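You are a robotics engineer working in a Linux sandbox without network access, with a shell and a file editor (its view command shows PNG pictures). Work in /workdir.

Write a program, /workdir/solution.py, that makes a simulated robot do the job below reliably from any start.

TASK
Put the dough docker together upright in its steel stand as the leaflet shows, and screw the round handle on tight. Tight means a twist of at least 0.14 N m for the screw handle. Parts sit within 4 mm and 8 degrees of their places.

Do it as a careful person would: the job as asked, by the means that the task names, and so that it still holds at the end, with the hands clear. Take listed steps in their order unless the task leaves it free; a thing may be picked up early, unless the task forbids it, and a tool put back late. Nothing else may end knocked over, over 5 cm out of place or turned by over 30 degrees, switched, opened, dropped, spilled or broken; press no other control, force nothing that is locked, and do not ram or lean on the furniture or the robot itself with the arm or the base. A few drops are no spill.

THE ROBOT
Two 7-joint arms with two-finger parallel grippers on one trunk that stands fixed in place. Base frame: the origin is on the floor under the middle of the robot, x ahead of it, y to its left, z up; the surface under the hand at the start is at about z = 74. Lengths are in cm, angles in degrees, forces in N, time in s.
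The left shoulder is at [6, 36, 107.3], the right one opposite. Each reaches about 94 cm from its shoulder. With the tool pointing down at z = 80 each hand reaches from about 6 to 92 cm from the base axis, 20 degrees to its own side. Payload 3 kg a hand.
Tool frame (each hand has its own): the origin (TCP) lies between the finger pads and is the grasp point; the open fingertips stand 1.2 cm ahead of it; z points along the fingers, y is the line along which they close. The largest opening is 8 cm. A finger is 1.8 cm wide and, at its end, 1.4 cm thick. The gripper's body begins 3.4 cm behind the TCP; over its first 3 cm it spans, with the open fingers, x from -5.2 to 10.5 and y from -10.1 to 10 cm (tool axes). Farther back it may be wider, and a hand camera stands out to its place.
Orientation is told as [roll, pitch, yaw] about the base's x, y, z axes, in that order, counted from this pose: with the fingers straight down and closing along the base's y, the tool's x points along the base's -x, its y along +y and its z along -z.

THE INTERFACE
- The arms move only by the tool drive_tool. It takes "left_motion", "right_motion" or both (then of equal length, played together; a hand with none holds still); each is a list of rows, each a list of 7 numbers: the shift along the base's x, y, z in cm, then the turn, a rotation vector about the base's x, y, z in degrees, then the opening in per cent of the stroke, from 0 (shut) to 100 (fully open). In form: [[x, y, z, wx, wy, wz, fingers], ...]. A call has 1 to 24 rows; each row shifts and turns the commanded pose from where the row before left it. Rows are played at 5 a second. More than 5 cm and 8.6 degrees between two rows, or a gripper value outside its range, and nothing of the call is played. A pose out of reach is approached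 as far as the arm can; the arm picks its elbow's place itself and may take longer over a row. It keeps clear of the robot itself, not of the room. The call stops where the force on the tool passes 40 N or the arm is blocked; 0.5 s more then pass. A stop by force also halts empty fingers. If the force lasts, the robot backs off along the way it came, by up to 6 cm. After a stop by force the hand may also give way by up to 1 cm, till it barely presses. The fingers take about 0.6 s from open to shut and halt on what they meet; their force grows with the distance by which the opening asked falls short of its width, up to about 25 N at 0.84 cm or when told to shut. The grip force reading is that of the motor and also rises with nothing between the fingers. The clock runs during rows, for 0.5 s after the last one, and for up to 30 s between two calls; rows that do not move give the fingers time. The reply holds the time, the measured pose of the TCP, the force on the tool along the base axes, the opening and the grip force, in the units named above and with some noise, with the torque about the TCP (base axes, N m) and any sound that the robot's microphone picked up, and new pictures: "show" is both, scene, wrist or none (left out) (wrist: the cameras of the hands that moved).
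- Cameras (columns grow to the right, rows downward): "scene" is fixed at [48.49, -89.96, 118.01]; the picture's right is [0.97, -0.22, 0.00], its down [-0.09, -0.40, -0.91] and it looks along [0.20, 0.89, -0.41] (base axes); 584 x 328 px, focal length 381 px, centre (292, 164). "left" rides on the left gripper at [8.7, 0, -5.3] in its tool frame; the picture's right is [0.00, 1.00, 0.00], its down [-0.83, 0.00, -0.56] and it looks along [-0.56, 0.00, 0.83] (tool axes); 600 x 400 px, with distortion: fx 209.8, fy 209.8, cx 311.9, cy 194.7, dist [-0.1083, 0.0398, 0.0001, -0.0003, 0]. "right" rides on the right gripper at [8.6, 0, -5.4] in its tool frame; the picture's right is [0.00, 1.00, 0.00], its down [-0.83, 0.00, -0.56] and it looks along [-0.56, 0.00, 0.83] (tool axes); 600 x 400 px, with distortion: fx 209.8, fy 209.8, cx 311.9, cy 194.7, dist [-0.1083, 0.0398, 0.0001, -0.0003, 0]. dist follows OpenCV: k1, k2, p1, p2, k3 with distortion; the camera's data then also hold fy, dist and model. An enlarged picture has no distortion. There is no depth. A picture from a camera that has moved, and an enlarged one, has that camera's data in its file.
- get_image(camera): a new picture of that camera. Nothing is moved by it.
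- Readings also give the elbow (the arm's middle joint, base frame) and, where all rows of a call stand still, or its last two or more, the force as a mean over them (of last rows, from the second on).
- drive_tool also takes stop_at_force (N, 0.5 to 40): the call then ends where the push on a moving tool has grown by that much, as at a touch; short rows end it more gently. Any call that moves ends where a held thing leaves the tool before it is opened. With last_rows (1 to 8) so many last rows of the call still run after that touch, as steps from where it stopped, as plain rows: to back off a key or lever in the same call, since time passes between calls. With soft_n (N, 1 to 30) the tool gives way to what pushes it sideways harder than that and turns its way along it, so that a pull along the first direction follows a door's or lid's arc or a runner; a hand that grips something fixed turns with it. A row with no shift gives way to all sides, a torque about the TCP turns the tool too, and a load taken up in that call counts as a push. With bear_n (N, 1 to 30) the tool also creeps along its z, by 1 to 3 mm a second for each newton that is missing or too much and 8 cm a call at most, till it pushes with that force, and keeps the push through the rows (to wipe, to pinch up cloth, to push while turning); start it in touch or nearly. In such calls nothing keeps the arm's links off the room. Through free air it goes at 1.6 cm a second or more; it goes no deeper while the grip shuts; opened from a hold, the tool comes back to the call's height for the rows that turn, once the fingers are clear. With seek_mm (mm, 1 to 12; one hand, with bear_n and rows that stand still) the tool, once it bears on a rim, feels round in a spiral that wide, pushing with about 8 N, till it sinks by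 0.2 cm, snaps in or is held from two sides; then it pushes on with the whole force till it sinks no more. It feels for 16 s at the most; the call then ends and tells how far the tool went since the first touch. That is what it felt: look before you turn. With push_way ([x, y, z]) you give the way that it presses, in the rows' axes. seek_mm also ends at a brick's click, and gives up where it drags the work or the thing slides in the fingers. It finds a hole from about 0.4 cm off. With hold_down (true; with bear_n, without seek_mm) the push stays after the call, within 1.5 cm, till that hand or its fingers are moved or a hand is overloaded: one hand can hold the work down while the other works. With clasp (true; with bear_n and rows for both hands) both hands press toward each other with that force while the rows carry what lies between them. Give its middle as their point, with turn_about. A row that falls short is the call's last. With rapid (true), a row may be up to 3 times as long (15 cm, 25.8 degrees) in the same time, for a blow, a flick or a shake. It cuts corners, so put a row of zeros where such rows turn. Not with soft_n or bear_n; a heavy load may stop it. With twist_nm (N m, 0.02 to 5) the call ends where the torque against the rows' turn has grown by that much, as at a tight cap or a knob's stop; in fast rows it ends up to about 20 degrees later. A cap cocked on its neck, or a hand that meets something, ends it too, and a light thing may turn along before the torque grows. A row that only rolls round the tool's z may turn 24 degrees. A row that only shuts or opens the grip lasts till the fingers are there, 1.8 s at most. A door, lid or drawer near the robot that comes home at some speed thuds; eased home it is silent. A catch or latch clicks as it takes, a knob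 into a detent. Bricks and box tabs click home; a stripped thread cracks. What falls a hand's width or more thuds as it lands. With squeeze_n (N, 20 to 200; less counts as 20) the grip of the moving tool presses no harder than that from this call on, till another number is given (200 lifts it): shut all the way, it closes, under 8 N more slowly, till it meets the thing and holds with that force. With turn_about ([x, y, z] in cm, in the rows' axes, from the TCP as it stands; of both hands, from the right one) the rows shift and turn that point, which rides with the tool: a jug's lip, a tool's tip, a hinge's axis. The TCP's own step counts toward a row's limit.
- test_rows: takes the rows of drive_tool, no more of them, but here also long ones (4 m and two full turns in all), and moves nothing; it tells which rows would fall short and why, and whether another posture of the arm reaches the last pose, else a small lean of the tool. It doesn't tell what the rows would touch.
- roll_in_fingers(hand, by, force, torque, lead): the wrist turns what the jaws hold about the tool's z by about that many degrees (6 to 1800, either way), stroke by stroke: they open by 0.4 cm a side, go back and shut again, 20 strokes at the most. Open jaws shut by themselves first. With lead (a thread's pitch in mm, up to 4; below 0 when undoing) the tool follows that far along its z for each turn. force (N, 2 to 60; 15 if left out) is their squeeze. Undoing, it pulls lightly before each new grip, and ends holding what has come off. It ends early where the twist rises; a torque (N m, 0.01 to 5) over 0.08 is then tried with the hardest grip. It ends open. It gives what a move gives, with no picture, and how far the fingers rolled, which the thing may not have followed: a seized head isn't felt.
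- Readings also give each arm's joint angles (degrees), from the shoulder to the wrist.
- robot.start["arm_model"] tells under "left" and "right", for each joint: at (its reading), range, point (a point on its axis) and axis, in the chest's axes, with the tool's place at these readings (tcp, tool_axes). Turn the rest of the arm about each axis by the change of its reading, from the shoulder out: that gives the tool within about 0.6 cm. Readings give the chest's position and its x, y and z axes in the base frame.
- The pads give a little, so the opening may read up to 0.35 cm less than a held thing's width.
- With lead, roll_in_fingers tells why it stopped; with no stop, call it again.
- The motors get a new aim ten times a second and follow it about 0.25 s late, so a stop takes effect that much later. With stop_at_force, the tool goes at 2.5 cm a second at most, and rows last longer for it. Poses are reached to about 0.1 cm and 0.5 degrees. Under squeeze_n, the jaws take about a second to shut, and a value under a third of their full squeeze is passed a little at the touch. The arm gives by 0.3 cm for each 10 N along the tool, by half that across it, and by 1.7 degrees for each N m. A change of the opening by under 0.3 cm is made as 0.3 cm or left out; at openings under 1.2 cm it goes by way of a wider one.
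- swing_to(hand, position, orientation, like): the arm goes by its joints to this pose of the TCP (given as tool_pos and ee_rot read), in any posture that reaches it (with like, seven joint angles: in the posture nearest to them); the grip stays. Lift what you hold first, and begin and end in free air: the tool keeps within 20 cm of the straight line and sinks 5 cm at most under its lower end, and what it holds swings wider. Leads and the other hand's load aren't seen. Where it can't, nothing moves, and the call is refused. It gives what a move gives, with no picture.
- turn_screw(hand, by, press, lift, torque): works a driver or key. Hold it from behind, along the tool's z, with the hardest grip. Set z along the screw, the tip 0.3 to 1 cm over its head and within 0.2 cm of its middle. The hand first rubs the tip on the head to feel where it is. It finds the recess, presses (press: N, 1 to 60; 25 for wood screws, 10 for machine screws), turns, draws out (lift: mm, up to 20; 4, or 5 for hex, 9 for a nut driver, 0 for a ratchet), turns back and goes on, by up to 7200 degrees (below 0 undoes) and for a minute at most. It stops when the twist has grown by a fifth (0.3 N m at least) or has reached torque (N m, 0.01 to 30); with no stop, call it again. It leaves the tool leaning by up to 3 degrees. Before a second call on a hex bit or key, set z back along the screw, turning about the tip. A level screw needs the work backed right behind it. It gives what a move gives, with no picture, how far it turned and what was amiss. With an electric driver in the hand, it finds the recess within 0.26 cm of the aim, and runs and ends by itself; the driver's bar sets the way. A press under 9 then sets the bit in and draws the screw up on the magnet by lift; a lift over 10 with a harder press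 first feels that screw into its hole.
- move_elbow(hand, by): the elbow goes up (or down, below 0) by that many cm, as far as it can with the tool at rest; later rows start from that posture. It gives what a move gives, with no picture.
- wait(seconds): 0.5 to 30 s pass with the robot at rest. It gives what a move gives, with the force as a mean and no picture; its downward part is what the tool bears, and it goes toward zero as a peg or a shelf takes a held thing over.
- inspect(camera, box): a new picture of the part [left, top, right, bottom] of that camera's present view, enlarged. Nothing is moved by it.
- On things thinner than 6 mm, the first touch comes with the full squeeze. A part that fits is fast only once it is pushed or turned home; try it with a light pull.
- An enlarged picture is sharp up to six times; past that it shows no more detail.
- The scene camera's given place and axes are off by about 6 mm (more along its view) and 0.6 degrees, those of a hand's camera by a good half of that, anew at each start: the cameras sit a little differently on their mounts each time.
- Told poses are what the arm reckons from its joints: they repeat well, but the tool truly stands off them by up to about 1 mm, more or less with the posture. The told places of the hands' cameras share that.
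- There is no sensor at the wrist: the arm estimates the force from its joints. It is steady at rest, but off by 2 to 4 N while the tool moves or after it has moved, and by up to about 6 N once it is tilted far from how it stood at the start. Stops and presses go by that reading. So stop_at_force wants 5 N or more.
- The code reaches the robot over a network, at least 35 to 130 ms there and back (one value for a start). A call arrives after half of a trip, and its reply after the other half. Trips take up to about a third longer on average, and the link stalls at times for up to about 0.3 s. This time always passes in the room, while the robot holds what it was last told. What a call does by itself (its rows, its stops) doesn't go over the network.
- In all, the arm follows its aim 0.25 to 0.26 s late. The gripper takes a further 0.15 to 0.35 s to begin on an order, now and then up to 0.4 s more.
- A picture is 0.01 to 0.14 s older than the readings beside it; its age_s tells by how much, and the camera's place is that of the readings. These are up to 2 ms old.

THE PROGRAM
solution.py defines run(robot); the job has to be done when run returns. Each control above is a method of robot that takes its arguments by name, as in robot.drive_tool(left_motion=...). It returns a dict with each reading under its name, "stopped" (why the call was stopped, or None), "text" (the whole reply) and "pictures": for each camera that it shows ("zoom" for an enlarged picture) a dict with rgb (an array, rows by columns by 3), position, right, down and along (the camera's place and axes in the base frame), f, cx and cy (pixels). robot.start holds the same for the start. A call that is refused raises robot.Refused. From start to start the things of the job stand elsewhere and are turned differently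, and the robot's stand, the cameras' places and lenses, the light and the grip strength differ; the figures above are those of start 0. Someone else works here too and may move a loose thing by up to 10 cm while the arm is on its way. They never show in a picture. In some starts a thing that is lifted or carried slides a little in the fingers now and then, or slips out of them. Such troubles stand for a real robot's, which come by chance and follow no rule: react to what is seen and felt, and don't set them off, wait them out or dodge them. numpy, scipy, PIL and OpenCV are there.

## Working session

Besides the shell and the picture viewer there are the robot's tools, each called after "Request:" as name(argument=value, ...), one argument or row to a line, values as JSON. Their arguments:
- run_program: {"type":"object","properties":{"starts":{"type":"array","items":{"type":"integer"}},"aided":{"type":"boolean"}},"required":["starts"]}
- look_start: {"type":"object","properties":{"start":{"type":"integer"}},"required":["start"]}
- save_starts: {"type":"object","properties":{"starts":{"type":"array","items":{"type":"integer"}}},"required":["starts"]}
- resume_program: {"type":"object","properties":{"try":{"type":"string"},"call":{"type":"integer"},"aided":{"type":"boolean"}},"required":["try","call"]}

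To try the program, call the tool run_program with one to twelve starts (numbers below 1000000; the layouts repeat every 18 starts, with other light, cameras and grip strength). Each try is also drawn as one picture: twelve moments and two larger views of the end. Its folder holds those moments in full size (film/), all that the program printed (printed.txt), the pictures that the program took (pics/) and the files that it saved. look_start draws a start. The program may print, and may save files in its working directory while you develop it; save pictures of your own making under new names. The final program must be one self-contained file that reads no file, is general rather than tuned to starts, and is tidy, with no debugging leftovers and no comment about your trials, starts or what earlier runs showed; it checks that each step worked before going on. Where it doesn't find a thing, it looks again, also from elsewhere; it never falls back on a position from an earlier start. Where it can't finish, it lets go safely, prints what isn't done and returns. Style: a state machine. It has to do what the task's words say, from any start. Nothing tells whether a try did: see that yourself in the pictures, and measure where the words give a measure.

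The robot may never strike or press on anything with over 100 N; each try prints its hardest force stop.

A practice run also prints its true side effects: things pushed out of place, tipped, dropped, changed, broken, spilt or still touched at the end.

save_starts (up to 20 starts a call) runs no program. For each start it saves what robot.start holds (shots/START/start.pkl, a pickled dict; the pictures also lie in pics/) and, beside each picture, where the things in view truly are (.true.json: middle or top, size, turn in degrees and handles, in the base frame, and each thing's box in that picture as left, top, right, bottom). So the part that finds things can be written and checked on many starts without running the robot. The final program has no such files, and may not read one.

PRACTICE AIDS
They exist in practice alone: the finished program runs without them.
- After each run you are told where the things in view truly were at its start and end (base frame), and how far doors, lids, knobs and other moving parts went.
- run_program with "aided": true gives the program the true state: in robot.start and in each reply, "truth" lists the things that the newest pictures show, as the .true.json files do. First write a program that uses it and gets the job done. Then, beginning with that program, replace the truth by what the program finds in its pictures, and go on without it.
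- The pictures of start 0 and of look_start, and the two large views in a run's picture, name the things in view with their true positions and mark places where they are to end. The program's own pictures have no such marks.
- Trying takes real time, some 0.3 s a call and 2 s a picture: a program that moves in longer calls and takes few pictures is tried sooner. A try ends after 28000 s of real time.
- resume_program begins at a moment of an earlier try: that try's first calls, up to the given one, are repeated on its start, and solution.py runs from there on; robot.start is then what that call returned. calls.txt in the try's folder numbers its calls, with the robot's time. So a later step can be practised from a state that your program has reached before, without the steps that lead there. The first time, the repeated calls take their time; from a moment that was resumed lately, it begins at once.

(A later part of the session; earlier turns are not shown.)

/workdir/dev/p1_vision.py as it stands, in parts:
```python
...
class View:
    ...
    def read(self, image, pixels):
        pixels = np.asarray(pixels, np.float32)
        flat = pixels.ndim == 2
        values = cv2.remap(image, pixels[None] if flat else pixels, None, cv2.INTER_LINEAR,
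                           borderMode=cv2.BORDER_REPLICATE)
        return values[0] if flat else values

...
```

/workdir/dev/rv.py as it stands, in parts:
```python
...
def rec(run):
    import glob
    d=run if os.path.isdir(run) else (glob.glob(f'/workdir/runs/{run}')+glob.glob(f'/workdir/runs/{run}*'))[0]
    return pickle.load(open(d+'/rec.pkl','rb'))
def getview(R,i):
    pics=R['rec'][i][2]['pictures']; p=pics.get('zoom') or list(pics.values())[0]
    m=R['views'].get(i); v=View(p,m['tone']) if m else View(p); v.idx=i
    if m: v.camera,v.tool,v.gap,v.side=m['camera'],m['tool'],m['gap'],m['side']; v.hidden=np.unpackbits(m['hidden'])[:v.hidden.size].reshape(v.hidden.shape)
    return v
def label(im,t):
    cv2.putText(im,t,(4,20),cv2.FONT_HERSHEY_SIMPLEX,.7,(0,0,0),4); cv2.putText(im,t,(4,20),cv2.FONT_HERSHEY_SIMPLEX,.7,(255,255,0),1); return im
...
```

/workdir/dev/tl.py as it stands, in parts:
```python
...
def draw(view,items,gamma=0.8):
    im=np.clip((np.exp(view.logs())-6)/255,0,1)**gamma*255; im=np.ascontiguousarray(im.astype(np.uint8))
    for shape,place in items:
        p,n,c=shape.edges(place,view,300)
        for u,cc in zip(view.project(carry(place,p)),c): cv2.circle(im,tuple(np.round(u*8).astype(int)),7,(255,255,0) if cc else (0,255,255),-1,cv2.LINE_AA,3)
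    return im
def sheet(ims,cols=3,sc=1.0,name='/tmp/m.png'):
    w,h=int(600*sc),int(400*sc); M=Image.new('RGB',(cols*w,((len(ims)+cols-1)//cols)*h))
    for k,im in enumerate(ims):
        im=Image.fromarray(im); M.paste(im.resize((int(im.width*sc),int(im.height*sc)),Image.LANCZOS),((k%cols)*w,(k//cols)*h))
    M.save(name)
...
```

Request:
run_program(
  starts=[82,83,84,85,86,87,88,89],
  aided=true,
)

```text
start 82: the program ran to its end; ended at 963 s after 601 calls; force stops 0; side effects: none; picture: runs/030_start82/film.png
truly, at the start (base frame, cm): docker axle middle [70.5, -27.0, 85.0], turned -90.0 degrees; guide wheel middle [54.6, -22.8, 75.7], turned -108.0 degrees; pin wheel middle [58.3, 6.3, 75.9], turned 11.0 degrees; spacer middle [55.5, -30.2, 75.7], turned -121.0 degrees; pin wheel middle [55.0, 27.0, 75.1], turned -32.0 degrees; spacer middle [75.8, -39.4, 75.1], turned -145.0 degrees; pin wheel middle [69.0, 7.2, 75.9], turned 154.0 degrees; spacer middle [74.9, -32.6, 75.7], turned 10.0 degrees; pin wheel middle [68.5, 22.6, 75.9], turned -128.0 degrees; guide wheel middle [43.0, -40.2, 74.5], turned 147.0 degrees; screw handle middle [63.1, -40.7, 76.4], turned 53.0 degrees; axle board middle [63.5, -32.5, 76.1], turned -90.0 degrees; pin wheel board middle [63.5, 15.5, 75.0], turned -90.0 degrees; docker stand middle [64.5, -8.5, 76.6], turned -90.0 degrees; docker leaflet middle [90.0, -8.5, 87.3], turned -90.0 degrees
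truly, at the end (base frame, cm): docker axle middle [64.5, -8.4, 84.8], turned -90.0 degrees; guide wheel middle [64.5, -8.5, 83.1], turned -68.0 degrees; pin wheel middle [64.5, -8.5, 84.3], turned -30.0 degrees; spacer middle [64.5, -8.5, 85.5], turned -137.0 degrees; pin wheel middle [55.0, 27.0, 75.1], turned -32.0 degrees; spacer middle [67.5, -6.3, 76.6], turned 167.0 degrees; pin wheel middle [64.4, -8.5, 86.7], turned -62.0 degrees; spacer middle [64.4, -8.5, 87.9], turned 18.0 degrees; pin wheel middle [64.5, -8.5, 89.1], turned -60.0 degrees; guide wheel middle [43.0, -40.2, 74.5], turned 147.0 degrees; screw handle middle [63.1, -40.7, 76.4], turned 53.0 degrees; axle board middle [63.5, -32.5, 76.1], turned -90.0 degrees; pin wheel board middle [63.5, 15.5, 75.0], turned -90.0 degrees; sprinkles middle [43.5, 69.5, 77.3], turned 0.0 degrees; docker stand middle [64.5, -8.5, 76.6], turned -90.0 degrees
Step 1: the axle is in place.
Step 2: the guide wheel is in place.
Step 3: the pin wheel is in place.
Step 4: the spacer is in place.
Setback: the pin wheel slipped out of the fingers.
Step 5: the pin wheel is in place.
Step 6: the spacer is in place.
Setback: the pin wheel slipped out of the fingers.
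Step 7: the pin wheel is in place.
Setback: the spacer slipped out of the fingers.
Setback: no spacer is in sight and within reach.
Setback: no spacer is in sight and within reach.
Setback: no spacer is in sight and within reach.
Setback: no spacer is in sight and within reach.
Setback: no spacer is in sight and within reach.
Setback: no spacer is in sight and within reach.
Setback: no spacer is in sight and within reach.
Setback: no spacer is in sight and within reach.
Setback: no spacer is in sight and within reach.
Not done: spacer, pin wheel, guide wheel, handle.

start 83: the program ran to its end; ended at 771 s after 576 calls; force stops 0; side effects: none; picture: runs/030_start83/film.png
truly, at the start (base frame, cm): docker axle middle [75.5, -22.0, 85.0], turned -90.0 degrees; guide wheel middle [78.2, -34.7, 75.7], turned -43.0 degrees; pin wheel middle [71.2, 30.1, 75.9], turned 141.0 degrees; spacer middle [83.3, -20.9, 74.5], turned -115.0 degrees; pin wheel middle [51.2, 19.4, 74.7], turned 156.0 degrees; spacer middle [75.2, -27.1, 75.7], turned 13.0 degrees; pin wheel middle [71.3, 10.0, 75.5], turned 39.0 degrees; spacer middle [70.6, -18.1, 75.7], turned 16.0 degrees; pin wheel middle [80.3, 28.8, 75.5], turned 9.0 degrees; guide wheel middle [56.6, -34.8, 75.6], turned 17.0 degrees; screw handle middle [70.1, -46.3, 75.2], turned -87.0 degrees; axle board middle [68.5, -27.5, 76.1], turned -90.0 degrees; docker stand middle [69.5, -3.5, 76.6], turned -90.0 degrees; pin wheel board middle [69.4, 20.9, 75.0], turned -85.0 degrees
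truly, at the end (base frame, cm): docker axle middle [69.5, -3.4, 84.8], turned -90.0 degrees; guide wheel middle [69.6, -3.4, 83.1], turned 7.0 degrees; pin wheel middle [69.5, -3.4, 89.1], turned 120.0 degrees; spacer middle [83.3, -20.9, 74.5], turned -115.0 degrees; pin wheel middle [69.5, -3.4, 86.7], turned 1.0 degrees; spacer middle [69.5, -3.4, 87.9], turned -18.0 degrees; pin wheel middle [69.5, -3.4, 84.3], turned 91.0 degrees; spacer middle [69.5, -3.4, 85.5], turned 105.0 degrees; pin wheel middle [80.3, 28.8, 75.5], turned 9.0 degrees; guide wheel middle [56.6, -34.8, 75.6], turned 17.0 degrees; screw handle middle [70.1, -46.3, 75.2], turned -87.0 degrees; axle board middle [68.5, -27.5, 76.1], turned -90.0 degrees; pin wheel board middle [69.4, 20.9, 75.0], turned -85.0 degrees
Setback: the axle slipped out of the fingers.
Step 1: the axle is in place.
Setback: the guide wheel slipped out of the fingers.
Step 2: the guide wheel is in place.
Step 3: the pin wheel is in place.
Setback: the spacer slipped out of the fingers.
Step 4: the spacer is in place.
Setback: the pin wheel slipped out of the fingers.
Step 5: the pin wheel is in place.
Step 6: the spacer is in place.
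Step 7: the pin wheel is in place.
Setback: no spacer is in sight and within reach.
Setback: no spacer is in sight and within reach.
Setback: no spacer is in sight and within reach.
Setback: no spacer is in sight and within reach.
Setback: no spacer is in sight and within reach.
Setback: no spacer is in sight and within reach.
Setback: no spacer is in sight and within reach.
Setback: no spacer is in sight and within reach.
Setback: no spacer is in sight and within reach.
Setback: no spacer is in sight and within reach.
Not done: spacer, pin wheel, guide wheel, handle.

start 84: the program ran to its end; ended at 1041 s after 706 calls; force stops 0; side effects: none; picture: runs/030_start84/film.png
truly, at the start (base frame, cm): docker axle middle [78.8, -6.6, 85.0], turned -85.0 degrees; guide wheel middle [84.8, -21.8, 75.5], turned -27.0 degrees; pin wheel middle [62.3, 27.0, 75.9], turned -123.0 degrees; spacer middle [85.0, -9.1, 75.0], turned -94.0 degrees; pin wheel middle [64.6, 41.9, 75.9], turned 75.0 degrees; spacer middle [78.9, 1.1, 74.5], turned 125.0 degrees; pin wheel middle [82.6, 34.4, 75.9], turned -119.0 degrees; spacer middle [73.6, -22.5, 75.7], turned 19.0 degrees; pin wheel middle [80.9, 43.6, 75.9], turned 138.0 degrees; guide wheel middle [61.2, -22.9, 75.5], turned 82.0 degrees; screw handle middle [72.4, -9.1, 76.4], turned 58.0 degrees; axle board middle [72.3, -12.7, 76.1], turned -85.0 degrees; docker stand middle [74.5, 11.5, 76.6], turned -90.0 degrees; pin wheel board middle [72.8, 35.1, 75.0], turned -91.0 degrees
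truly, at the end (base frame, cm): docker axle middle [74.5, 11.5, 84.8], turned -90.0 degrees; guide wheel middle [74.6, 11.5, 83.1], turned 18.0 degrees; pin wheel middle [74.5, 11.5, 84.3], turned -126.0 degrees; spacer middle [74.5, 11.5, 87.9], turned -69.0 degrees; pin wheel middle [83.8, 16.7, 74.7], turned 113.0 degrees; spacer middle [74.5, 11.5, 85.5], turned 96.0 degrees; pin wheel middle [74.5, 11.5, 86.7], turned -121.0 degrees; spacer middle [74.5, 11.5, 90.3], turned -58.0 degrees; pin wheel middle [74.5, 11.5, 89.1], turned 180.0 degrees; guide wheel middle [61.2, -22.9, 75.5], turned 82.0 degrees; screw handle middle [58.0, 15.9, 75.2], turned 131.0 degrees; pin wheel board middle [72.8, 35.1, 75.0], turned -91.0 degrees
Step 1: the axle is in place.
Setback: the guide wheel caught 1.2 cm down its way.
Step 2: the guide wheel is in place.
Setback: the pin wheel slipped out of the fingers.
Step 3: the pin wheel is in place.
The handle is in the way of the spacer and is taken first.
Step 4: the spacer is in place.
Step 5: the pin wheel is in place.
Step 6: the spacer is in place.
Setback: the pin wheel slipped out of the fingers.
Setback: the pin wheel slipped out of the fingers.
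Step 7: the pin wheel is in place.
Step 8: the spacer is in place.
Setback: no pin wheel is in sight and within reach.
Setback: no pin wheel is in sight and within reach.
Setback: no pin wheel is in sight and within reach.
Setback: no pin wheel is in sight and within reach.
Setback: no pin wheel is in sight and within reach.
Setback: no pin wheel is in sight and within reach.
Setback: no pin wheel is in sight and within reach.
Setback: no pin wheel is in sight and within reach.
Setback: no pin wheel is in sight and within reach.
Setback: no pin wheel is in sight and within reach.
Not done: pin wheel, guide wheel, handle.

start 85: the program ran to its end; ended at 831 s after 494 calls; force stops 0; side effects: none; picture: runs/030_start85/film.png
truly, at the start (base frame, cm): docker axle middle [70.5, -17.0, 85.0], turned -90.0 degrees; guide wheel middle [57.3, -19.2, 75.7], turned 25.0 degrees; pin wheel middle [55.7, 18.2, 75.9], turned 98.0 degrees; spacer middle [63.6, -31.9, 75.7], turned 35.0 degrees; pin wheel middle [48.5, 35.4, 74.7], turned -145.0 degrees; spacer middle [64.8, -20.1, 75.7], turned 179.0 degrees; pin wheel middle [72.2, 27.0, 75.9], turned 8.0 degrees; spacer middle [71.6, -33.7, 75.0], turned 179.0 degrees; pin wheel middle [68.1, 36.6, 75.4], turned -158.0 degrees; guide wheel middle [51.3, -34.7, 75.1], turned 121.0 degrees; screw handle middle [66.4, -15.7, 76.4], turned -31.0 degrees; docker stand middle [64.5, 1.5, 76.6], turned -90.0 degrees; axle board middle [63.5, -22.5, 76.1], turned -90.0 degrees; pin wheel board middle [62.1, 25.7, 75.0], turned -91.0 degrees
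truly, at the end (base frame, cm): docker axle middle [64.5, 1.5, 84.8], turned -90.0 degrees; guide wheel middle [64.5, 1.5, 83.1], turned 109.0 degrees; pin wheel middle [64.6, 1.5, 84.3], turned -121.0 degrees; spacer middle [64.6, 1.5, 87.9], turned 32.0 degrees; pin wheel middle [64.6, 1.5, 91.4], turned -149.0 degrees; spacer middle [64.6, 1.5, 85.5], turned 151.0 degrees; pin wheel middle [64.6, 1.5, 86.7], turned -31.0 degrees; spacer middle [64.6, 1.5, 90.2], turned 51.0 degrees; pin wheel middle [64.6, 1.5, 89.0], turned 59.0 degrees; guide wheel middle [64.6, 1.5, 92.6], turned -108.0 degrees; screw handle middle [64.5, 1.5, 96.8], turned -24.0 degrees; pin wheel board middle [62.1, 25.7, 75.0], turned -91.0 degrees; axle board middle [63.5, -22.5, 76.1], turned -90.0 degrees
Setback: the axle slipped out of the fingers.
Step 1: the axle is in place.
Setback: the guide wheel slipped out of the fingers.
Step 2: the guide wheel is in place.
Setback: the pin wheel slipped out of the fingers.
Step 3: the pin wheel is in place.
Step 4: the spacer is in place.
Step 5: the pin wheel is in place.
Step 6: the spacer is in place.
Step 7: the pin wheel is in place.
Step 8: the spacer is in place.
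Step 9: the pin wheel is in place.
Step 10: the guide wheel is in place.
Step 11: the handle is in place.
Done: the docker is together and its handle is tight.

start 86: the program ran to its end; ended at 1566 s after 1134 calls; force stops 0; side effects: none; picture: runs/030_start86/film.png
truly, at the start (base frame, cm): docker axle middle [73.8, -21.0, 85.0], turned -85.0 degrees; guide wheel middle [58.8, -17.2, 75.5], turned 175.0 degrees; pin wheel middle [59.8, 16.1, 75.9], turned -178.0 degrees; spacer middle [77.7, -35.2, 75.7], turned 47.0 degrees; pin wheel middle [52.8, 24.7, 74.7], turned 121.0 degrees; spacer middle [78.6, -27.1, 75.7], turned 139.0 degrees; pin wheel middle [70.2, 12.6, 75.9], turned 150.0 degrees; spacer middle [67.7, -33.6, 75.7], turned -134.0 degrees; pin wheel middle [75.8, 31.3, 75.5], turned 32.0 degrees; guide wheel middle [60.3, -36.3, 75.7], turned -106.0 degrees; screw handle middle [71.0, -26.6, 76.4], turned 91.0 degrees; axle board middle [67.3, -27.1, 76.1], turned -85.0 degrees; pin wheel board middle [68.5, 20.5, 75.0], turned -90.0 degrees; docker stand middle [69.5, -3.5, 76.6], turned -90.0 degrees; docker leaflet middle [95.0, -3.5, 87.3], turned -90.0 degrees
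truly, at the end (base frame, cm): docker axle middle [69.5, -3.5, 84.8], turned 89.0 degrees; guide wheel middle [69.6, -3.4, 83.1], turned 94.0 degrees; pin wheel middle [69.6, -3.5, 86.7], turned 178.0 degrees; spacer middle [69.6, -3.5, 87.9], turned 66.0 degrees; pin wheel middle [69.5, -3.5, 89.0], turned 118.0 degrees; spacer middle [69.5, -3.5, 85.5], turned 156.0 degrees; pin wheel middle [69.5, -3.4, 84.3], turned 98.0 degrees; spacer middle [69.6, -3.5, 90.2], turned 93.0 degrees; pin wheel middle [69.6, -3.5, 91.4], turned -92.0 degrees; guide wheel middle [69.6, -3.5, 92.6], turned 12.0 degrees; screw handle middle [69.5, -3.5, 96.8], turned -78.0 degrees; axle board middle [67.3, -27.1, 76.1], turned -85.0 degrees; pin wheel board middle [68.5, 20.5, 75.0], turned -90.0 degrees
Setback: the axle slipped out of the fingers.
Setback: the axle is not in its place.
Setback: the axle is not where it was.
Setback: the axle is not where it was.
Setback: the axle does not find its way in.
Setback: the axle does not find its way in.
Setback: the axle does not find its way in.
Setback: the axle does not find its way in.
Setback: the axle does not find its way in.
Step 1: the axle is in place.
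Step 2: the guide wheel is in place.
Step 3: the pin wheel is in place.
Step 4: the spacer is in place.
Setback: the pin wheel slipped out of the fingers.
Step 5: the pin wheel is in place.
Setback: the spacer slipped out of the fingers.
Step 6: the spacer is in place.
Setback: the pin wheel slipped out of the fingers.
Step 7: the pin wheel is in place.
The spacer lies cramped and is pushed into the open.
Setback: not in sight: spacer.
Step 8: the spacer is in place.
Step 9: the pin wheel is in place.
Step 10: the guide wheel is in place.
Setback: the handle slipped out of the fingers.
Setback: the handle is not in its place.
Step 11: the handle is in place.
Done: the docker is together and its handle is tight.

start 87: the program ran to its end; ended at 1023 s after 648 calls; force stops 0; side effects: none; picture: runs/030_start87/film.png
truly, at the start (base frame, cm): docker axle middle [70.5, -22.0, 85.0], turned -90.0 degrees; guide wheel middle [51.6, -19.1, 75.6], turned 50.0 degrees; pin wheel middle [59.6, 11.0, 75.9], turned -128.0 degrees; spacer middle [69.1, -34.9, 75.7], turned 78.0 degrees; pin wheel middle [48.3, 24.5, 74.7], turned 17.0 degrees; spacer middle [73.2, -39.0, 75.0], turned -3.0 degrees; pin wheel middle [73.6, 9.8, 75.6], turned -158.0 degrees; spacer middle [67.9, -26.5, 75.7], turned -101.0 degrees; pin wheel middle [71.0, 24.0, 75.9], turned -123.0 degrees; guide wheel middle [52.5, -33.7, 75.7], turned 45.0 degrees; screw handle middle [68.5, -12.0, 75.2], turned -91.0 degrees; pin wheel board middle [63.5, 20.5, 75.0], turned -90.0 degrees; axle board middle [63.5, -27.5, 76.1], turned -90.0 degrees; docker stand middle [64.5, -3.5, 76.6], turned -90.0 degrees; docker leaflet middle [89.9, -5.4, 87.3], turned -87.0 degrees
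truly, at the end (base frame, cm): docker axle middle [64.5, -3.5, 84.8], turned -93.0 degrees; guide wheel middle [64.6, -3.4, 83.1], turned -46.0 degrees; pin wheel middle [64.5, -3.4, 84.3], turned -152.0 degrees; spacer middle [64.5, -3.5, 87.9], turned 68.0 degrees; pin wheel middle [64.5, -3.5, 91.4], turned -33.0 degrees; spacer middle [64.5, -3.4, 90.2], turned -41.0 degrees; pin wheel middle [64.5, -3.4, 86.7], turned 118.0 degrees; spacer middle [64.5, -3.4, 85.5], turned -166.0 degrees; pin wheel middle [64.5, -3.5, 89.0], turned 57.0 degrees; guide wheel middle [64.5, -3.5, 92.6], turned 68.0 degrees; screw handle middle [64.5, -3.5, 96.8], turned -26.0 degrees; axle board middle [63.5, -27.5, 76.1], turned -90.0 degrees; pin wheel board middle [63.5, 20.5, 75.0], turned -90.0 degrees
Setback: the axle slipped out of the fingers.
Step 1: the axle is in place.
Setback: the guide wheel slipped out of the fingers.
Setback: the guide wheel is not in its place.
The pin wheel is in the way of the guide wheel and is taken first.
Step 2: the guide wheel is in place.
Setback: the pin wheel slipped out of the fingers.
Step 3: the pin wheel is in place.
Step 4: the spacer is in place.
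Setback: the pin wheel is not where it was.
Step 5: the pin wheel is in place.
Step 6: the spacer is in place.
Setback: the pin wheel slipped out of the fingers.
Step 7: the pin wheel is in place.
Step 8: the spacer is in place.
Step 9: the pin wheel is in place.
Step 10: the guide wheel is in place.
Setback: the handle slipped out of the fingers.
Step 11: the handle is in place.
Done: the docker is together and its handle is tight.

start 88: the program ran to its end; ended at 1076 s after 705 calls; force stops 0; side effects: none; picture: runs/030_start88/film.png
truly, at the start (base frame, cm): docker axle middle [70.5, -27.0, 85.0], turned -90.0 degrees; guide wheel middle [51.2, -30.9, 75.4], turned -125.0 degrees; pin wheel middle [57.0, 12.6, 75.9], turned -93.0 degrees; spacer middle [76.2, -22.8, 75.0], turned 96.0 degrees; pin wheel middle [49.4, 23.9, 74.7], turned 81.0 degrees; spacer middle [60.6, -43.3, 75.1], turned 9.0 degrees; pin wheel middle [73.2, 16.4, 75.9], turned 91.0 degrees; spacer middle [65.2, -40.7, 75.7], turned -79.0 degrees; pin wheel middle [67.5, 23.7, 75.9], turned 83.0 degrees; guide wheel middle [51.4, -42.5, 75.5], turned 175.0 degrees; screw handle middle [72.9, -33.0, 76.4], turned -101.0 degrees; pin wheel board middle [64.8, 15.1, 75.0], turned -90.0 degrees; docker stand middle [64.5, -8.5, 76.6], turned -90.0 degrees; axle board middle [63.5, -32.5, 76.1], turned -90.0 degrees; docker leaflet middle [90.0, -8.5, 87.3], turned -90.0 degrees
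truly, at the end (base frame, cm): docker axle middle [64.5, -8.5, 84.8], turned -92.0 degrees; guide wheel middle [64.5, -8.4, 83.1], turned -39.0 degrees; pin wheel middle [64.5, -8.4, 84.3], turned 140.0 degrees; spacer middle [64.5, -8.4, 85.5], turned 140.0 degrees; pin wheel middle [64.5, -8.4, 91.4], turned -152.0 degrees; spacer middle [64.5, -8.4, 87.9], turned -10.0 degrees; pin wheel middle [64.5, -8.4, 86.7], turned -123.0 degrees; spacer middle [64.5, -8.4, 90.2], turned -93.0 degrees; pin wheel middle [64.5, -8.4, 89.0], turned 27.0 degrees; guide wheel middle [64.5, -8.4, 92.6], turned 158.0 degrees; screw handle middle [64.5, -8.5, 96.8], turned -60.0 degrees; axle board middle [63.7, -32.4, 76.1], turned -89.0 degrees; pin wheel board middle [64.8, 15.1, 75.0], turned -90.0 degrees; sprinkles middle [43.5, 69.5, 77.3], turned 0.0 degrees; docker stand middle [64.5, -8.5, 76.6], turned -90.0 degrees
Step 1: the axle is in place.
Step 2: the guide wheel is in place.
Setback: the pin wheel slipped out of the fingers.
Step 3: the pin wheel is in place.
Step 4: the spacer is in place.
Setback: the pin wheel slipped out of the fingers.
Step 5: the pin wheel is in place.
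Setback: the spacer slipped out of the fingers.
Step 6: the spacer is in place.
Setback: the pin wheel is not where it was.
Step 7: the pin wheel is in place.
The spacer lies cramped and is pushed into the open.
Step 8: the spacer is in place.
Setback: the pin wheel slipped out of the fingers.
Step 9: the pin wheel is in place.
Setback: the guide wheel slipped out of the fingers.
Step 10: the guide wheel is in place.
Setback: the handle does not find its way in.
Step 11: the handle is in place.
Done: the docker is together and its handle is tight.

start 89: the program ran to its end; ended at 940 s after 734 calls; force stops 1, the hardest at 46 N; side effects: none; picture: runs/030_start89/film.png
truly, at the start (base frame, cm): docker axle middle [70.2, -11.6, 85.0], turned -90.0 degrees; guide wheel middle [52.2, -11.9, 75.7], turned -94.0 degrees; pin wheel middle [52.7, 27.7, 75.1], turned -105.0 degrees; spacer middle [64.7, -28.3, 74.5], turned 179.0 degrees; pin wheel middle [55.5, 35.7, 75.9], turned 106.0 degrees; spacer middle [71.5, -26.9, 75.7], turned 89.0 degrees; pin wheel middle [71.9, 23.9, 75.9], turned -155.0 degrees; spacer middle [66.7, -24.1, 75.7], turned 86.0 degrees; pin wheel middle [66.0, 38.5, 75.9], turned 102.0 degrees; guide wheel middle [58.7, -31.9, 74.5], turned -174.0 degrees; screw handle middle [73.9, -20.8, 76.4], turned -7.0 degrees; pin wheel board middle [64.7, 32.2, 75.0], turned -90.0 degrees; axle board middle [63.1, -17.1, 76.1], turned -90.0 degrees; docker stand middle [64.5, 6.5, 76.6], turned -90.0 degrees
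truly, at the end (base frame, cm): docker axle middle [75.2, 12.3, 76.5], turned 149.0 degrees; guide wheel middle [75.2, 12.3, 76.6], turned -172.0 degrees; pin wheel middle [76.2, 15.8, 76.9], turned -22.0 degrees; spacer middle [77.1, 19.2, 77.3], turned 180.0 degrees; pin wheel middle [76.8, 18.1, 77.2], turned -176.0 degrees; spacer middle [76.5, 16.9, 77.0], turned -37.0 degrees; pin wheel middle [75.5, 13.5, 76.7], turned -10.0 degrees; spacer middle [75.8, 14.6, 76.7], turned -18.0 degrees; pin wheel middle [77.4, 20.5, 77.5], turned 168.0 degrees; guide wheel middle [78.1, 24.2, 74.5], turned -122.0 degrees; screw handle middle [60.5, 5.4, 79.6], turned -89.0 degrees; pin wheel board middle [64.7, 32.2, 75.0], turned -90.0 degrees; axle board middle [63.1, -17.1, 76.1], turned -90.0 degrees
Step 1: the axle is in place.
Setback: the guide wheel slipped out of the fingers.
Step 2: the guide wheel is in place.
Step 3: the pin wheel is in place.
Step 4: the spacer is in place.
Setback: the pin wheel slipped out of the fingers.
Step 5: the pin wheel is in place.
Step 6: the spacer is in place.
Step 7: the pin wheel is in place.
Setback: the spacer slipped out of the fingers.
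Step 8: the spacer is in place.
Step 9: the pin wheel is in place.
Step 10: the guide wheel is in place.
Setback: the handle slipped out of the fingers.
Setback: the handle is not in its place.
Setback: the fingers met something on their way to the handle.
Setback: the handle is not where it was.
Setback: the handle is not where it was.
Setback: the handle is not where it was.
Setback: the handle is not where it was.
Setback: the handle is not where it was.
Setback: the handle is not where it was.
Setback: the handle is not where it was.
Not done: handle.
```

```bash
cd /workdir; grep -v "^\[[0-9]* t[0-9]*\]     \|fixtures\|views" runs/030_start83/log.txt | grep -i "spacer\|push" | cut -c1-420 | sed 's/guide wheel \[[^]]*\]; //g; s/pin wheel \[[^]]*\]; //g' | cut -c1-230 | head -50
```

```text
[31 t30]   loose axle [ 75.65 -22.11]; axle [ 70.4 -46.4]; spacer [ 70.8 -18.4]; spacer [ 75.2 -27.2]; spacer [ 82.  -20.4]; handle [ 70.4 -46.4]
[69 t84]   fit#10 spacer [66, 68] [ 70.68 -18.03  75.66] axis [-0.01  0.01  1.  ] tilt 0.9 yaw 1.1 score 0.94 (0.2s)
[73 t89]   fit#11 spacer [70, 72] [ 75.26 -27.02  75.74] axis [-0.02  0.    1.  ] tilt 1.0 yaw 1.6 score 0.94 (0.2s)
[77 t93]   fit#12 spacer [74, 76] [ 83.53 -20.77  74.2 ] axis [-0.03 -0.02  1.  ] tilt 2.2 yaw -3.1 score 0.88 (0.2s)
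[77 t93]   fit#13 spacer [74, 76] [ 83.42 -20.78  74.53] axis [-0.02 -0.01  1.  ] tilt 1.5 yaw -1.9 score 0.85 (0.0s)
[143 t179]   plan spacer right [ 70.67 -18.01  76.71  -0.64  -0.6   16.29] held [0.01 0.   1.  ] tau 0 gap 4.0 cost 3.5 without [] (0.8s)
[146 t186]   fit#27 spacer [66, 68, 145] [ 70.59 -18.03  75.7 ] axis [-0.01  0.    1.  ] tilt 0.8 yaw -0.1 score 0.92 (0.0s)
[154 t196] DROPPED spacer ('rows', np.int64(16)) [70.73  4.58 99.1  -0.3   0.   29.7 ]
[155 t198] SETBACK the spacer slipped out of the fingers
[176 t221]   loose spacer [ 75.26 -27.03]; spacer [ 83.42 -20.78]; handle [ 70.19 -46.32]; axle [72.4  0.4]; spacer [70.4  4.4]; handle [72.4  0.4]
[183 t232]   fit#28 spacer [179, 182] [70.88  4.57 74.35] axis [-0.02  0.04  1.  ] tilt 2.4 yaw 4.0 score 0.81 (0.2s)
[183 t232]   fit#29 spacer [179, 182] [70.84  4.55 74.53] axis [-0.01  0.04  1.  ] tilt 2.2 yaw 3.9 score 0.79 (0.0s)
[183 t232]   plan spacer left [  70.92    5.05   75.64    1.23   -1.86 -101.12] held [-0.46 -0.    1.12] tau 0 gap 2.7 cost 12.0 without [] (4.4s)
[186 t242]   fit#30 spacer [179, 182, 185] [70.73  4.54 74.52] axis [-0.    0.02  1.  ] tilt 0.9 yaw 2.7 score 0.79 (0.0s)
[197 t254]   inhand#31 spacer [196] [-0.49 -0.02  1.09] moved [ 0.01 -0.02 -0.01] [ 0.32  0.7  -0.  ] scores [0.9  0.9  0.36 0.21 0.26 0.17] gap 2.11
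[203 t262]   probe spacer (0, 0) sunk 4.84 of 4.90
[206 t265]   fit#33 spacer [205] [69.63 -3.55 85.37] axis [-0.01  0.01  1.  ] tilt 0.9 yaw -0.0 score 0.73 (0.0s)
[242 t313]   loose spacer [ 75.26 -27.03]; handle [ 70.19 -46.32]; spacer [ 82.  -20.8]
[253 t332]   fit#37 spacer [250, 252] [ 83.16 -20.83  74.9 ] axis [-0.56  0.34  0.75] tilt 41.1 yaw 104.9 score 0.44 (0.2s)
[253 t332]   fit#38 spacer [250, 252] [ 83.54 -20.77  74.19] axis [-0.04 -0.01  1.  ] tilt 2.2 yaw 3.2 score 0.88 (0.3s)
[253 t332]   fit#39 spacer [250, 252] [ 83.44 -20.79  74.53] axis [-0.02 -0.01  1.  ] tilt 1.4 yaw 4.8 score 0.85 (0.0s)
[276 t362]   plan spacer None without [] (1.7s)
[276 t362]   plan spacer None without ['spacer'] (1.6s)
[276 t362]   plan spacer right [ 75.25 -27.02  76.84  -0.93  -0.44  61.74] held [0.01 0.   1.12] tau 0 gap 4.0 cost 4.2 without [] (0.4s)
[279 t372]   fit#44 spacer [70, 72, 278] [ 75.18 -27.02  75.7 ] axis [-0.01 -0.01  1.  ] tilt 0.7 yaw 0.0 score 0.94 (0.0s)
[288 t381]   inhand#45 spacer [287] [0.02 0.05 1.22] moved [0.01 0.05 0.04] [-0.08  0.36  0.27] scores [0.86 0.85 0.19 0.27 0.24 0.24] gap 2.07
[291 t386]   probe spacer (0, 0) sunk 4.94 of 4.90
[294 t390]   fit#47 spacer [293] [69.58 -3.38 87.74] axis [-0.01 -0.01  1.  ] tilt 0.9 yaw -1.2 score 0.75 (0.0s)
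[315 t416]   plan spacer None without [] (1.6s)
[315 t416] SETBACK no spacer is in sight and within reach
[337 t445]   loose handle [ 70.19 -46.32]; axle [72.4  0.4]; spacer [ 82.4 -20.4]; handle [72.4  0.4]
[341 t451]   fit#52 spacer [338, 340] [ 83.51 -20.79  74.21] axis [-0.03 -0.01  1.  ] tilt 2.0 yaw -12.5 score 0.89 (0.2s)
[341 t451]   fit#53 spacer [338, 340] [ 83.42 -20.8   74.52] axis [-0.02 -0.01  1.  ] tilt 1.3 yaw -12.6 score 0.86 (0.0s)
[341 t451]   plan spacer None without [] (2.1s)
[341 t451] SETBACK no spacer is in sight and within reach
[361 t478]   loose handle [ 70.19 -46.32]; axle [72.4  0.4]; spacer [ 82.4 -20.4]; handle [72.4  0.4]
[365 t484]   fit#54 spacer [362, 364] [ 83.52 -20.8   74.21] axis [-0.04 -0.01  1.  ] tilt 2.2 yaw -11.2 score 0.89 (0.2s)
[365 t484]   fit#55 spacer [362, 364] [ 83.43 -20.81  74.52] axis [-0.02 -0.01  1.  ] tilt 1.5 yaw -10.5 score 0.86 (0.0s)
[365 t484]   plan spacer None without [] (1.7s)
[365 t484] SETBACK no spacer is in sight and within reach
[393 t521]   loose handle [ 70.19 -46.32]; spacer [ 82.4 -20.8]
[397 t528]   fit#56 spacer [394, 396] [ 83.53 -20.79  74.22] axis [-0.04 -0.01  1.  ] tilt 2.2 yaw 2.9 score 0.88 (0.2s)
[397 t528]   fit#57 spacer [394, 396] [ 83.44 -20.81  74.53] axis [-0.03 -0.01  1.  ] tilt 1.5 yaw 2.6 score 0.86 (0.0s)
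[397 t528]   plan spacer None without [] (1.7s)
[397 t528] SETBACK no spacer is in sight and within reach
[417 t554]   loose handle [ 70.19 -46.32]; spacer [ 82.  -20.4]
[421 t560]   fit#58 spacer [418, 420] [ 83.52 -20.81  74.21] axis [-0.03 -0.01  1.  ] tilt 2.0 yaw 1.1 score 0.88 (0.3s)
[421 t560]   fit#59 spacer [418, 420] [ 83.42 -20.83  74.52] axis [-0.02 -0.01  1.  ] tilt 1.3 yaw 2.3 score 0.85 (0.0s)
[421 t560]   plan spacer None without [] (2.1s)
[421 t560] SETBACK no spacer is in sight and within reach
```

```bash
cd /workdir; awk '/STATE choose 10/{f=1} f' runs/030_start89/log.txt | grep -v "move_elbow\|swing_to\|views" | cut -c1-260 | head -60
```

```text
[433 t515] STATE choose 10 mem 242
[433 t515]   plan handle right [ 74.32 -18.25  77.33  -0.   -30.78  83.9 ] held [ 2.6  -0.   -0.52] tau 60 gap 4.2 cost 5.1 without [] (0.5s)
[433 t515] STATE pick 10 mem 242
[436 t522]   fit#62 handle [80, 82, 435] [ 73.91 -20.9   76.4 ] axis [-0.11 -0.99 -0.01] tilt 90.6 yaw 134.6 score 0.64 (0.0s)
[440 t528] STATE aim 10 mem 242
[445 t534]   inhand#63 handle [444] [ 2.43  0.04 -0.41] moved [-0.06  0.04  0.21] [-0.33  0.61  0.07] scores [0.87 0.86 0.31 0.13 0.33 0.1 ] gap 2.38
[445 t534]   mouth#64 [441, 443] [64.51  6.38 94.75] axis [0.02 0.01 1.  ] tilt 1.3 yaw 0.0 score 0.61
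[448 t538]     drive_tool right {} pos [60.89, 4.75, 98.67] [-0.1, 59.7, -59.5] F [-1.3, -1.1, 2.1] T [-0.32, -0.22, -0.12] gap 3.18 | None ['heard: thud']
[448 t538] DROPPED handle ('disc', 4.2499962405897875) [ 60.89   4.75  98.67  -0.1   59.7  -59.5 ]
[449 t539] SETBACK the handle slipped out of the fingers
[449 t539] STATE recover 10 mem 242
[451 t541] STATE verify 10 mem 242
[455 t547]   fit#65 handle [452, 454] [64.67  6.62 97.63] axis [-0.05 -0.    1.  ] tilt 3.1 yaw 0.6 score 0.07 (0.1s)
[459 t550]   fit#66 handle [456, 458] [64.36  6.52 97.93] axis [-0.05 -0.03  1.  ] tilt 3.4 yaw -0.9 score 0.08 (0.1s)
[459 t550] SETBACK the handle is not in its place
[459 t550] STATE recover 10 mem 242
[459 t550] STATE survey 10 mem 242
[480 t572]   fixtures stand [64.61  6.63] 0.0 0.75; leaflet [80.95  5.71] 0.9 0.94; axle board [ 63.2 -17.1] -0.3 0.80; pin wheel board [65.   32.04] -0.5 0.80; axle [64.48  6.46] 0.0 0.00; guide wheel [64.55  6.56] 0.0 0.00; pin wheel [64.54  6.55] 0.0 0.00; 
[480 t572]   loose axle [60.8  5.2]; axle [68.4  4. ]; pin wheel [59.6  4.8]; handle [60.8  5.2]; handle [68.4  4. ]
[480 t572] STATE measure 10 mem 242
[486 t580]   fit#67 handle [482, 485] [60.49  5.35 79.57] axis [-0.01  0.    1.  ] tilt 0.5 yaw -9.5 score 0.65 (0.6s)
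[486 t580] STATE choose 10 mem 242
[486 t580]   plan handle left [  60.35    5.22   81.27    0.75   65.13 -127.96] held [-1.49  0.    0.93] tau 65 gap 2.9 cost 13.8 without [] (29.5s)
[486 t580] STATE pick 10 mem 315
[488 t614]   fit#68 handle [482, 485, 487] [60.54  5.4  79.53] axis [-0.01  0.    1.  ] tilt 0.4 yaw -7.1 score 0.66 (0.0s)
[493 t618]     drive_tool left {'stop_at_force': 10} pos [60.32, 4.8, 84.07] [3.6, 65.8, -124.4] F [-1.2, -3.4, 5.3] T [-0.18, -0.15, 0.02] gap 2.9 | stopped in row 1 (left hand): the force on the tool passed its limit at 46 N (the readings are from after the 
[493 t618] SETBACK the fingers met something on their way to the handle
[493 t618] STATE recover 10 mem 315
[495 t621] STATE survey 10 mem 315
[496 t626]     drive_tool left {} pos [36.05, 48.02, 102.02] [0.1, -0.3, -0.1] F [1.3, 0.6, 0.0] T [-0.09, -0.11, 0.02] gap 7.97 | None ['heard: thud']
[522 t652]   fixtures stand [64.61  6.63] 0.0 0.75; leaflet [81.17  5.69] 0.8 0.90; axle board [ 63.34 -17.11] -0.3 0.84; pin wheel board [64.89 32.07] -0.3 0.80; axle [64.48  6.46] 0.0 0.00; guide wheel [64.55  6.56] 0.0 0.00; pin wheel [64.54  6.55] 0.0 0.00
[522 t652]   loose axle [73.6  6. ]; axle [60.8  5.6]; guide wheel [77.6 24.4]; guide wheel [75.2 12.4]; pin wheel [77.6 19.2]; pin wheel [59.6  4.8]; pin wheel [76.8 14.4]; pin wheel [71.6  4.4]; spacer [78.  18.4]; spacer [76.4 14. ]; handle [73.6  6. ]; han
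[522 t652] STATE measure 10 mem 315
[528 t661]   fit#69 handle [524, 527] [73.22  6.28 76.91] axis [-0.3  -0.95 -0.01] tilt 90.5 yaw -9.4 score 0.44 (0.6s)
[528 t661]   fit#70 handle [524, 527] [73.17  6.6  77.23] axis [-0.29 -0.96 -0.03] tilt 91.6 yaw 10.3 score 0.51 (0.1s)
[528 t661]   fit#71 handle [524, 527] [72.9   5.79 77.27] axis [-0.24 -0.96 -0.14] tilt 97.8 yaw 49.1 score 0.48 (0.7s)
[528 t661]   fit#72 handle [524, 527] [73.16  6.59 77.24] axis [-0.3  -0.95 -0.02] tilt 91.1 yaw 3.1 score 0.52 (0.0s)
[528 t661] STATE choose 10 mem 315
[528 t661]   plan handle left [73.91  8.98 77.78  0.   28.94 72.68] held [1.92 0.   1.69] tau 120 gap 4.2 cost 3.5 without [] (1.8s)
[528 t661] STATE pick 10 mem 315
[530 t668]   fit#73 handle [524, 527, 529] [73.33  6.11 77.23] axis [-0.28 -0.96 -0.05] tilt 92.7 yaw 77.8 score 0.36 (0.0s)
[530 t668] SETBACK the handle is not where it was
[530 t668] STATE recover 10 mem 315
[532 t670] STATE survey 10 mem 315
[550 t689]   fixtures stand [64.61  6.63] 0.0 0.75; leaflet [81.07  5.72] 0.6 0.89; axle board [ 63.19 -17.13] -0.3 0.81; pin wheel board [65.   32.02] -0.5 0.84; axle [64.48  6.46] 0.0 0.00; guide wheel [64.55  6.56] 0.0 0.00; pin wheel [64.54  6.55] 0.0 0.00
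[550 t689]   loose axle [73.6  6. ]; axle [60.8  5.6]; guide wheel [77.2 24.4]; guide wheel [75.6 12.4]; pin wheel [77.2 18.4]; pin wheel [59.6  5.2]; pin wheel [71.6  4.8]; spacer [77.6 17.6]; handle [73.6  6. ]; handle [60.8  5.2]
[550 t689] STATE measure 10 mem 315
[557 t699]   fit#74 handle [553, 556] [73.41  6.31 76.57] axis [ 0.33  0.94 -0.04] tilt 92.2 yaw -98.2 score 0.34 (0.6s)
[557 t699]   fit#75 handle [553, 556] [73.05  6.22 77.21] axis [-0.32 -0.95  0.03] tilt 88.1 yaw -102.9 score 0.46 (0.1s)
[557 t699]   fit#76 handle [553, 556] [73.14  6.59 77.29] axis [-0.3  -0.95 -0.02] tilt 91.0 yaw 152.0 score 0.50 (0.1s)
[557 t699] STATE choose 10 mem 315
[557 t699]   plan handle left [73.58  8.   77.79 -0.   30.18 72.21] held [1.05 0.   1.18] tau 120 gap 4.2 cost 3.6 without [] (2.0s)
[557 t699] STATE pick 10 mem 315
[559 t708]   fit#77 handle [553, 556, 558] [73.46  6.55 77.28] axis [-0.28 -0.96 -0.05] tilt 93.0 yaw 112.8 score 0.33 (0.0s)
[559 t708] SETBACK the handle is not where it was
[559 t708] STATE recover 10 mem 315
[561 t710] STATE survey 10 mem 315
[588 t739]   fixtures stand [64.61  6.63] 0.0 0.75; leaflet [81.17  5.71] 0.8 0.90; axle board [ 63.33 -17.09] -0.2 0.84; pin wheel board [64.89 32.07] -0.2 0.80; axle [64.48  6.46] 0.0 0.00; guide wheel [64.55  6.56] 0.0 0.00; pin wheel [64.54  6.55] 0.0 0.00
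[588 t739]   loose axle [73.6  6. ]; axle [60.8  5.6]; guide wheel [77.6 24.4]; guide wheel [75.2 12.4]; pin wheel [77.6 19.6]; pin wheel [59.6  4.8]; pin wheel [76.8 14.8]; pin wheel [71.6  4.4]; spacer [78.  18.4]; handle [73.6  6. ]; handle [60.8  5.2]
[588 t739] STATE measure 10 mem 315
```

```bash
cd /workdir; export OMP_NUM_THREADS=1; python3 - <<'E'
exec(open('/workdir/dev/rv.py').read().split("if __name__")[0])
R=rec('030_start89')
for i in range(485,497):
    n,k,r=R['rec'][i]
    T=[(t['name'][-5:],t['middle'],t.get('tilt')) for t in r.get('truth',[]) if t['name'] in('docker axle','screw handle')]
    print(i,n,{a:(len(b) if 'motion' in a else b) for a,b in k.items()},r.get('left_tool_pos'),r.get('left_ee_rot'),r.get('left_force'),r.get('left_finger_gap'),T if r.get('pictures') else '')
sheet([label(draw(getview(R,i),[]),str(i)) for i in (482,485,487)],3,.8)
E
```

```text
Traceback (most recent call last):
  File "<stdin>", line 5, in <module>
KeyError: 'middle'
```

View /tmp/m.png

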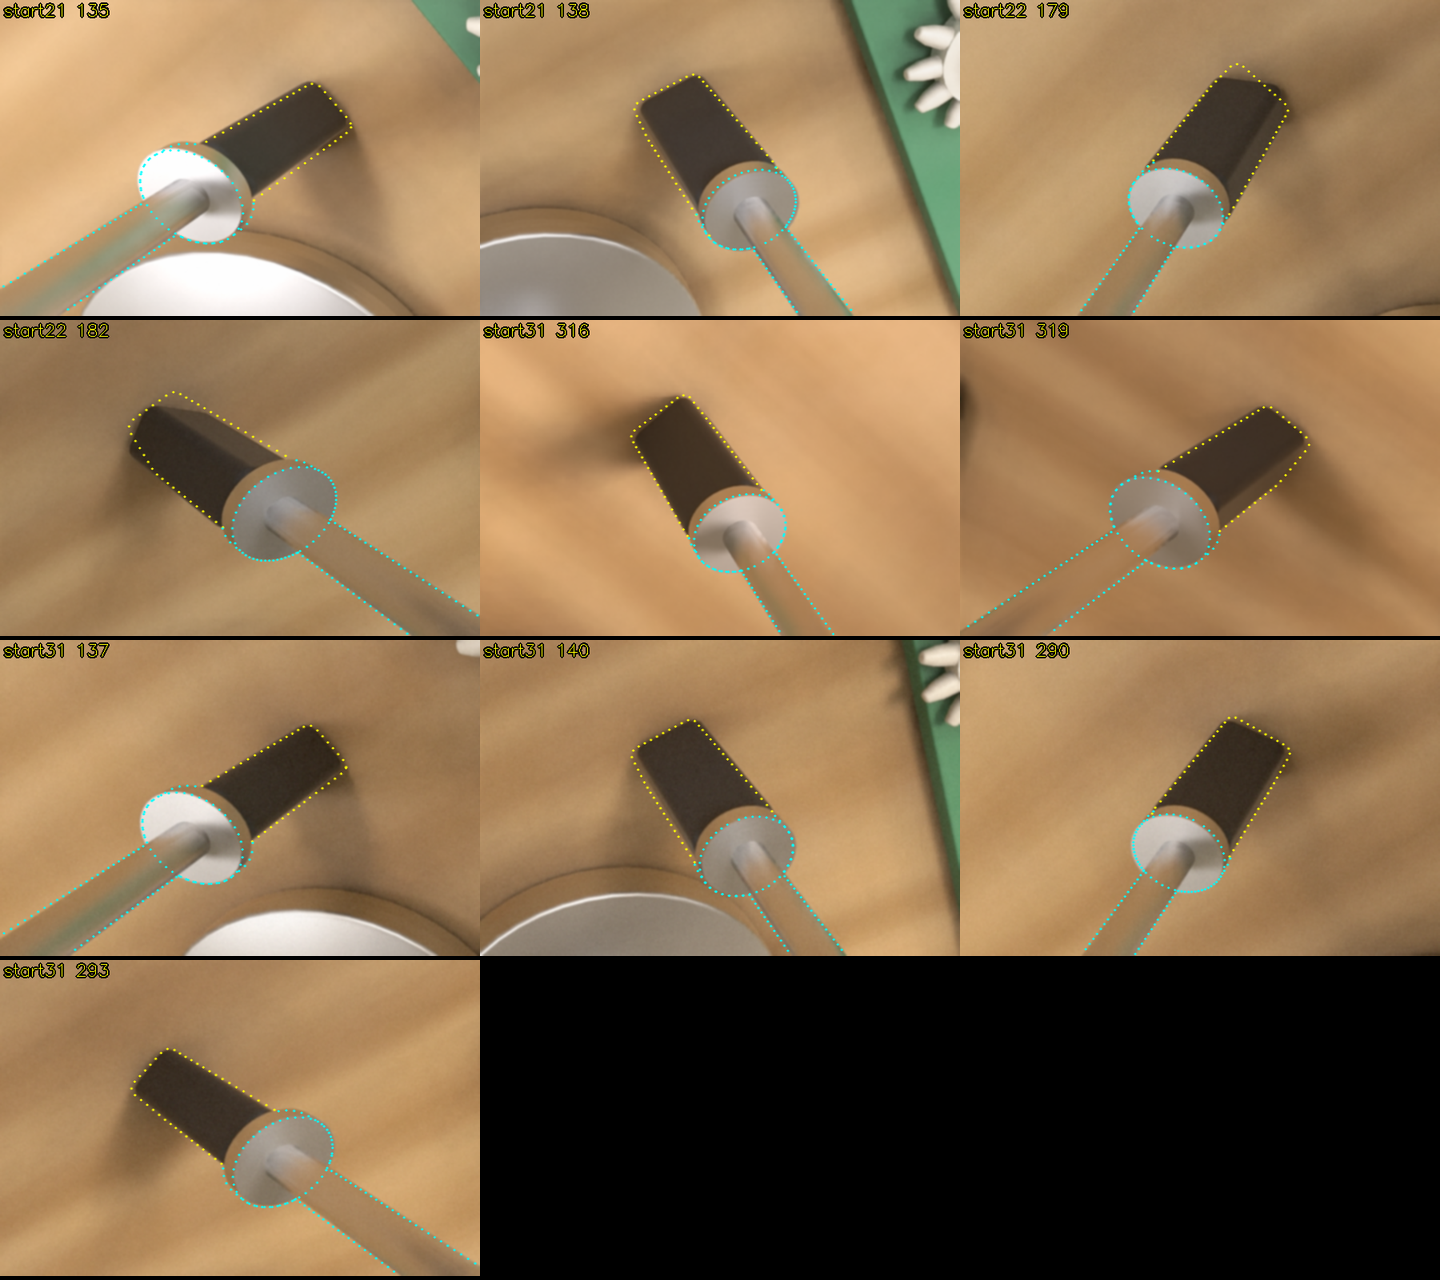

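```bash
cd /workdir; export OMP_NUM_THREADS=1; python3 - <<'E'
exec(open('/workdir/dev/rv.py').read().split("if __name__")[0])
R=rec('030_start89')
print([t for t in R['rec'][485][2]['truth'] if t['name']=='docker axle'])
for i in range(485,497):
    n,k,r=R['rec'][i]
    T=[(t['name'][-5:],t.get('center',t.get('centre')),t.get('tilt')) for t in r.get('truth',[]) if t['name'] in('docker axle','screw handle')]
    print(i,n,{a:(len(b) if 'motion' in a else b) for a,b in k.items()},r.get('left_tool_pos'),r.get('left_ee_rot'),r.get('left_force'),r.get('left_finger_gap'),T if r.get('pictures') else '')
sheet([label(draw(getview(R,i),[]),str(i)) for i in (482,485,487)],3,.8)
E
```

```text
[{'name': 'docker axle', 'centre': [64.5, 6.5, 84.8], 'size': [2.6, 2.6, 19.6], 'yaw': -90.0, 'tilt': 0, 'foot_top_z': [75.0, 94.6]}]
485 inspect {'camera': 'left', 'box': [401, 45, 535, 134]} None None None None [(' axle', [64.5, 6.5, 84.8], 0), ('andle', [60.5, 5.4, 79.6], 0)]
486 drive_tool {'left_motion': 16} [60.35, 5.26, 85.53] [0.4, 65.2, -128.3] [1.7, -1.3, 0.2] 2.91 
487 inspect {'camera': 'left', 'box': [258, 257, 371, 333]} None None None None [(' axle', [64.5, 6.5, 84.8], 0), ('andle', [60.5, 5.4, 79.6], 0)]
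488 drive_tool {'left_motion': 1} [60.25, 4.89, 84.33] [2.1, 65.3, -125.5] [-3.7, -3.0, 7.5] 2.88 
489 drive_tool {'left_motion': 1} [60.28, 4.89, 84.18] [2.6, 65.2, -125.1] [-9.0, -6.7, 18.3] 2.87 
490 drive_tool {'left_motion': 1} [60.28, 4.96, 84.1] [1.1, 65.3, -126.3] [-9.5, -10.6, 24.1] 2.87 
491 drive_tool {'left_motion': 1} [60.27, 4.96, 84.04] [1.9, 65.5, -125.7] [-13.6, -11.6, 30.4] 2.86 
492 drive_tool {'left_motion': 1, 'stop_at_force': 10} [60.32, 4.8, 84.07] [3.6, 65.8, -124.4] [-1.2, -3.4, 5.3] 2.9 
493 drive_tool {'left_motion': 1} [60.29, 4.76, 84.09] [3.8, 65.8, -124.4] [1.0, -1.9, 0.6] 3.91 
494 drive_tool {'left_motion': 3} [60.37, 4.99, 88.84] [2.2, 65.5, -125.4] [-0.3, -0.7, -3.4] 3.91 
495 drive_tool {'left_motion': 22} [36.05, 48.02, 102.02] [0.1, -0.3, -0.1] [1.3, 0.6, 0.0] 7.97 
496 move_elbow {'hand': 'left', 'by': 30} [36.07, 47.98, 102.02] [0.2, -0.1, -0.2] [1.6, 0.4, -0.1] 7.97 
```

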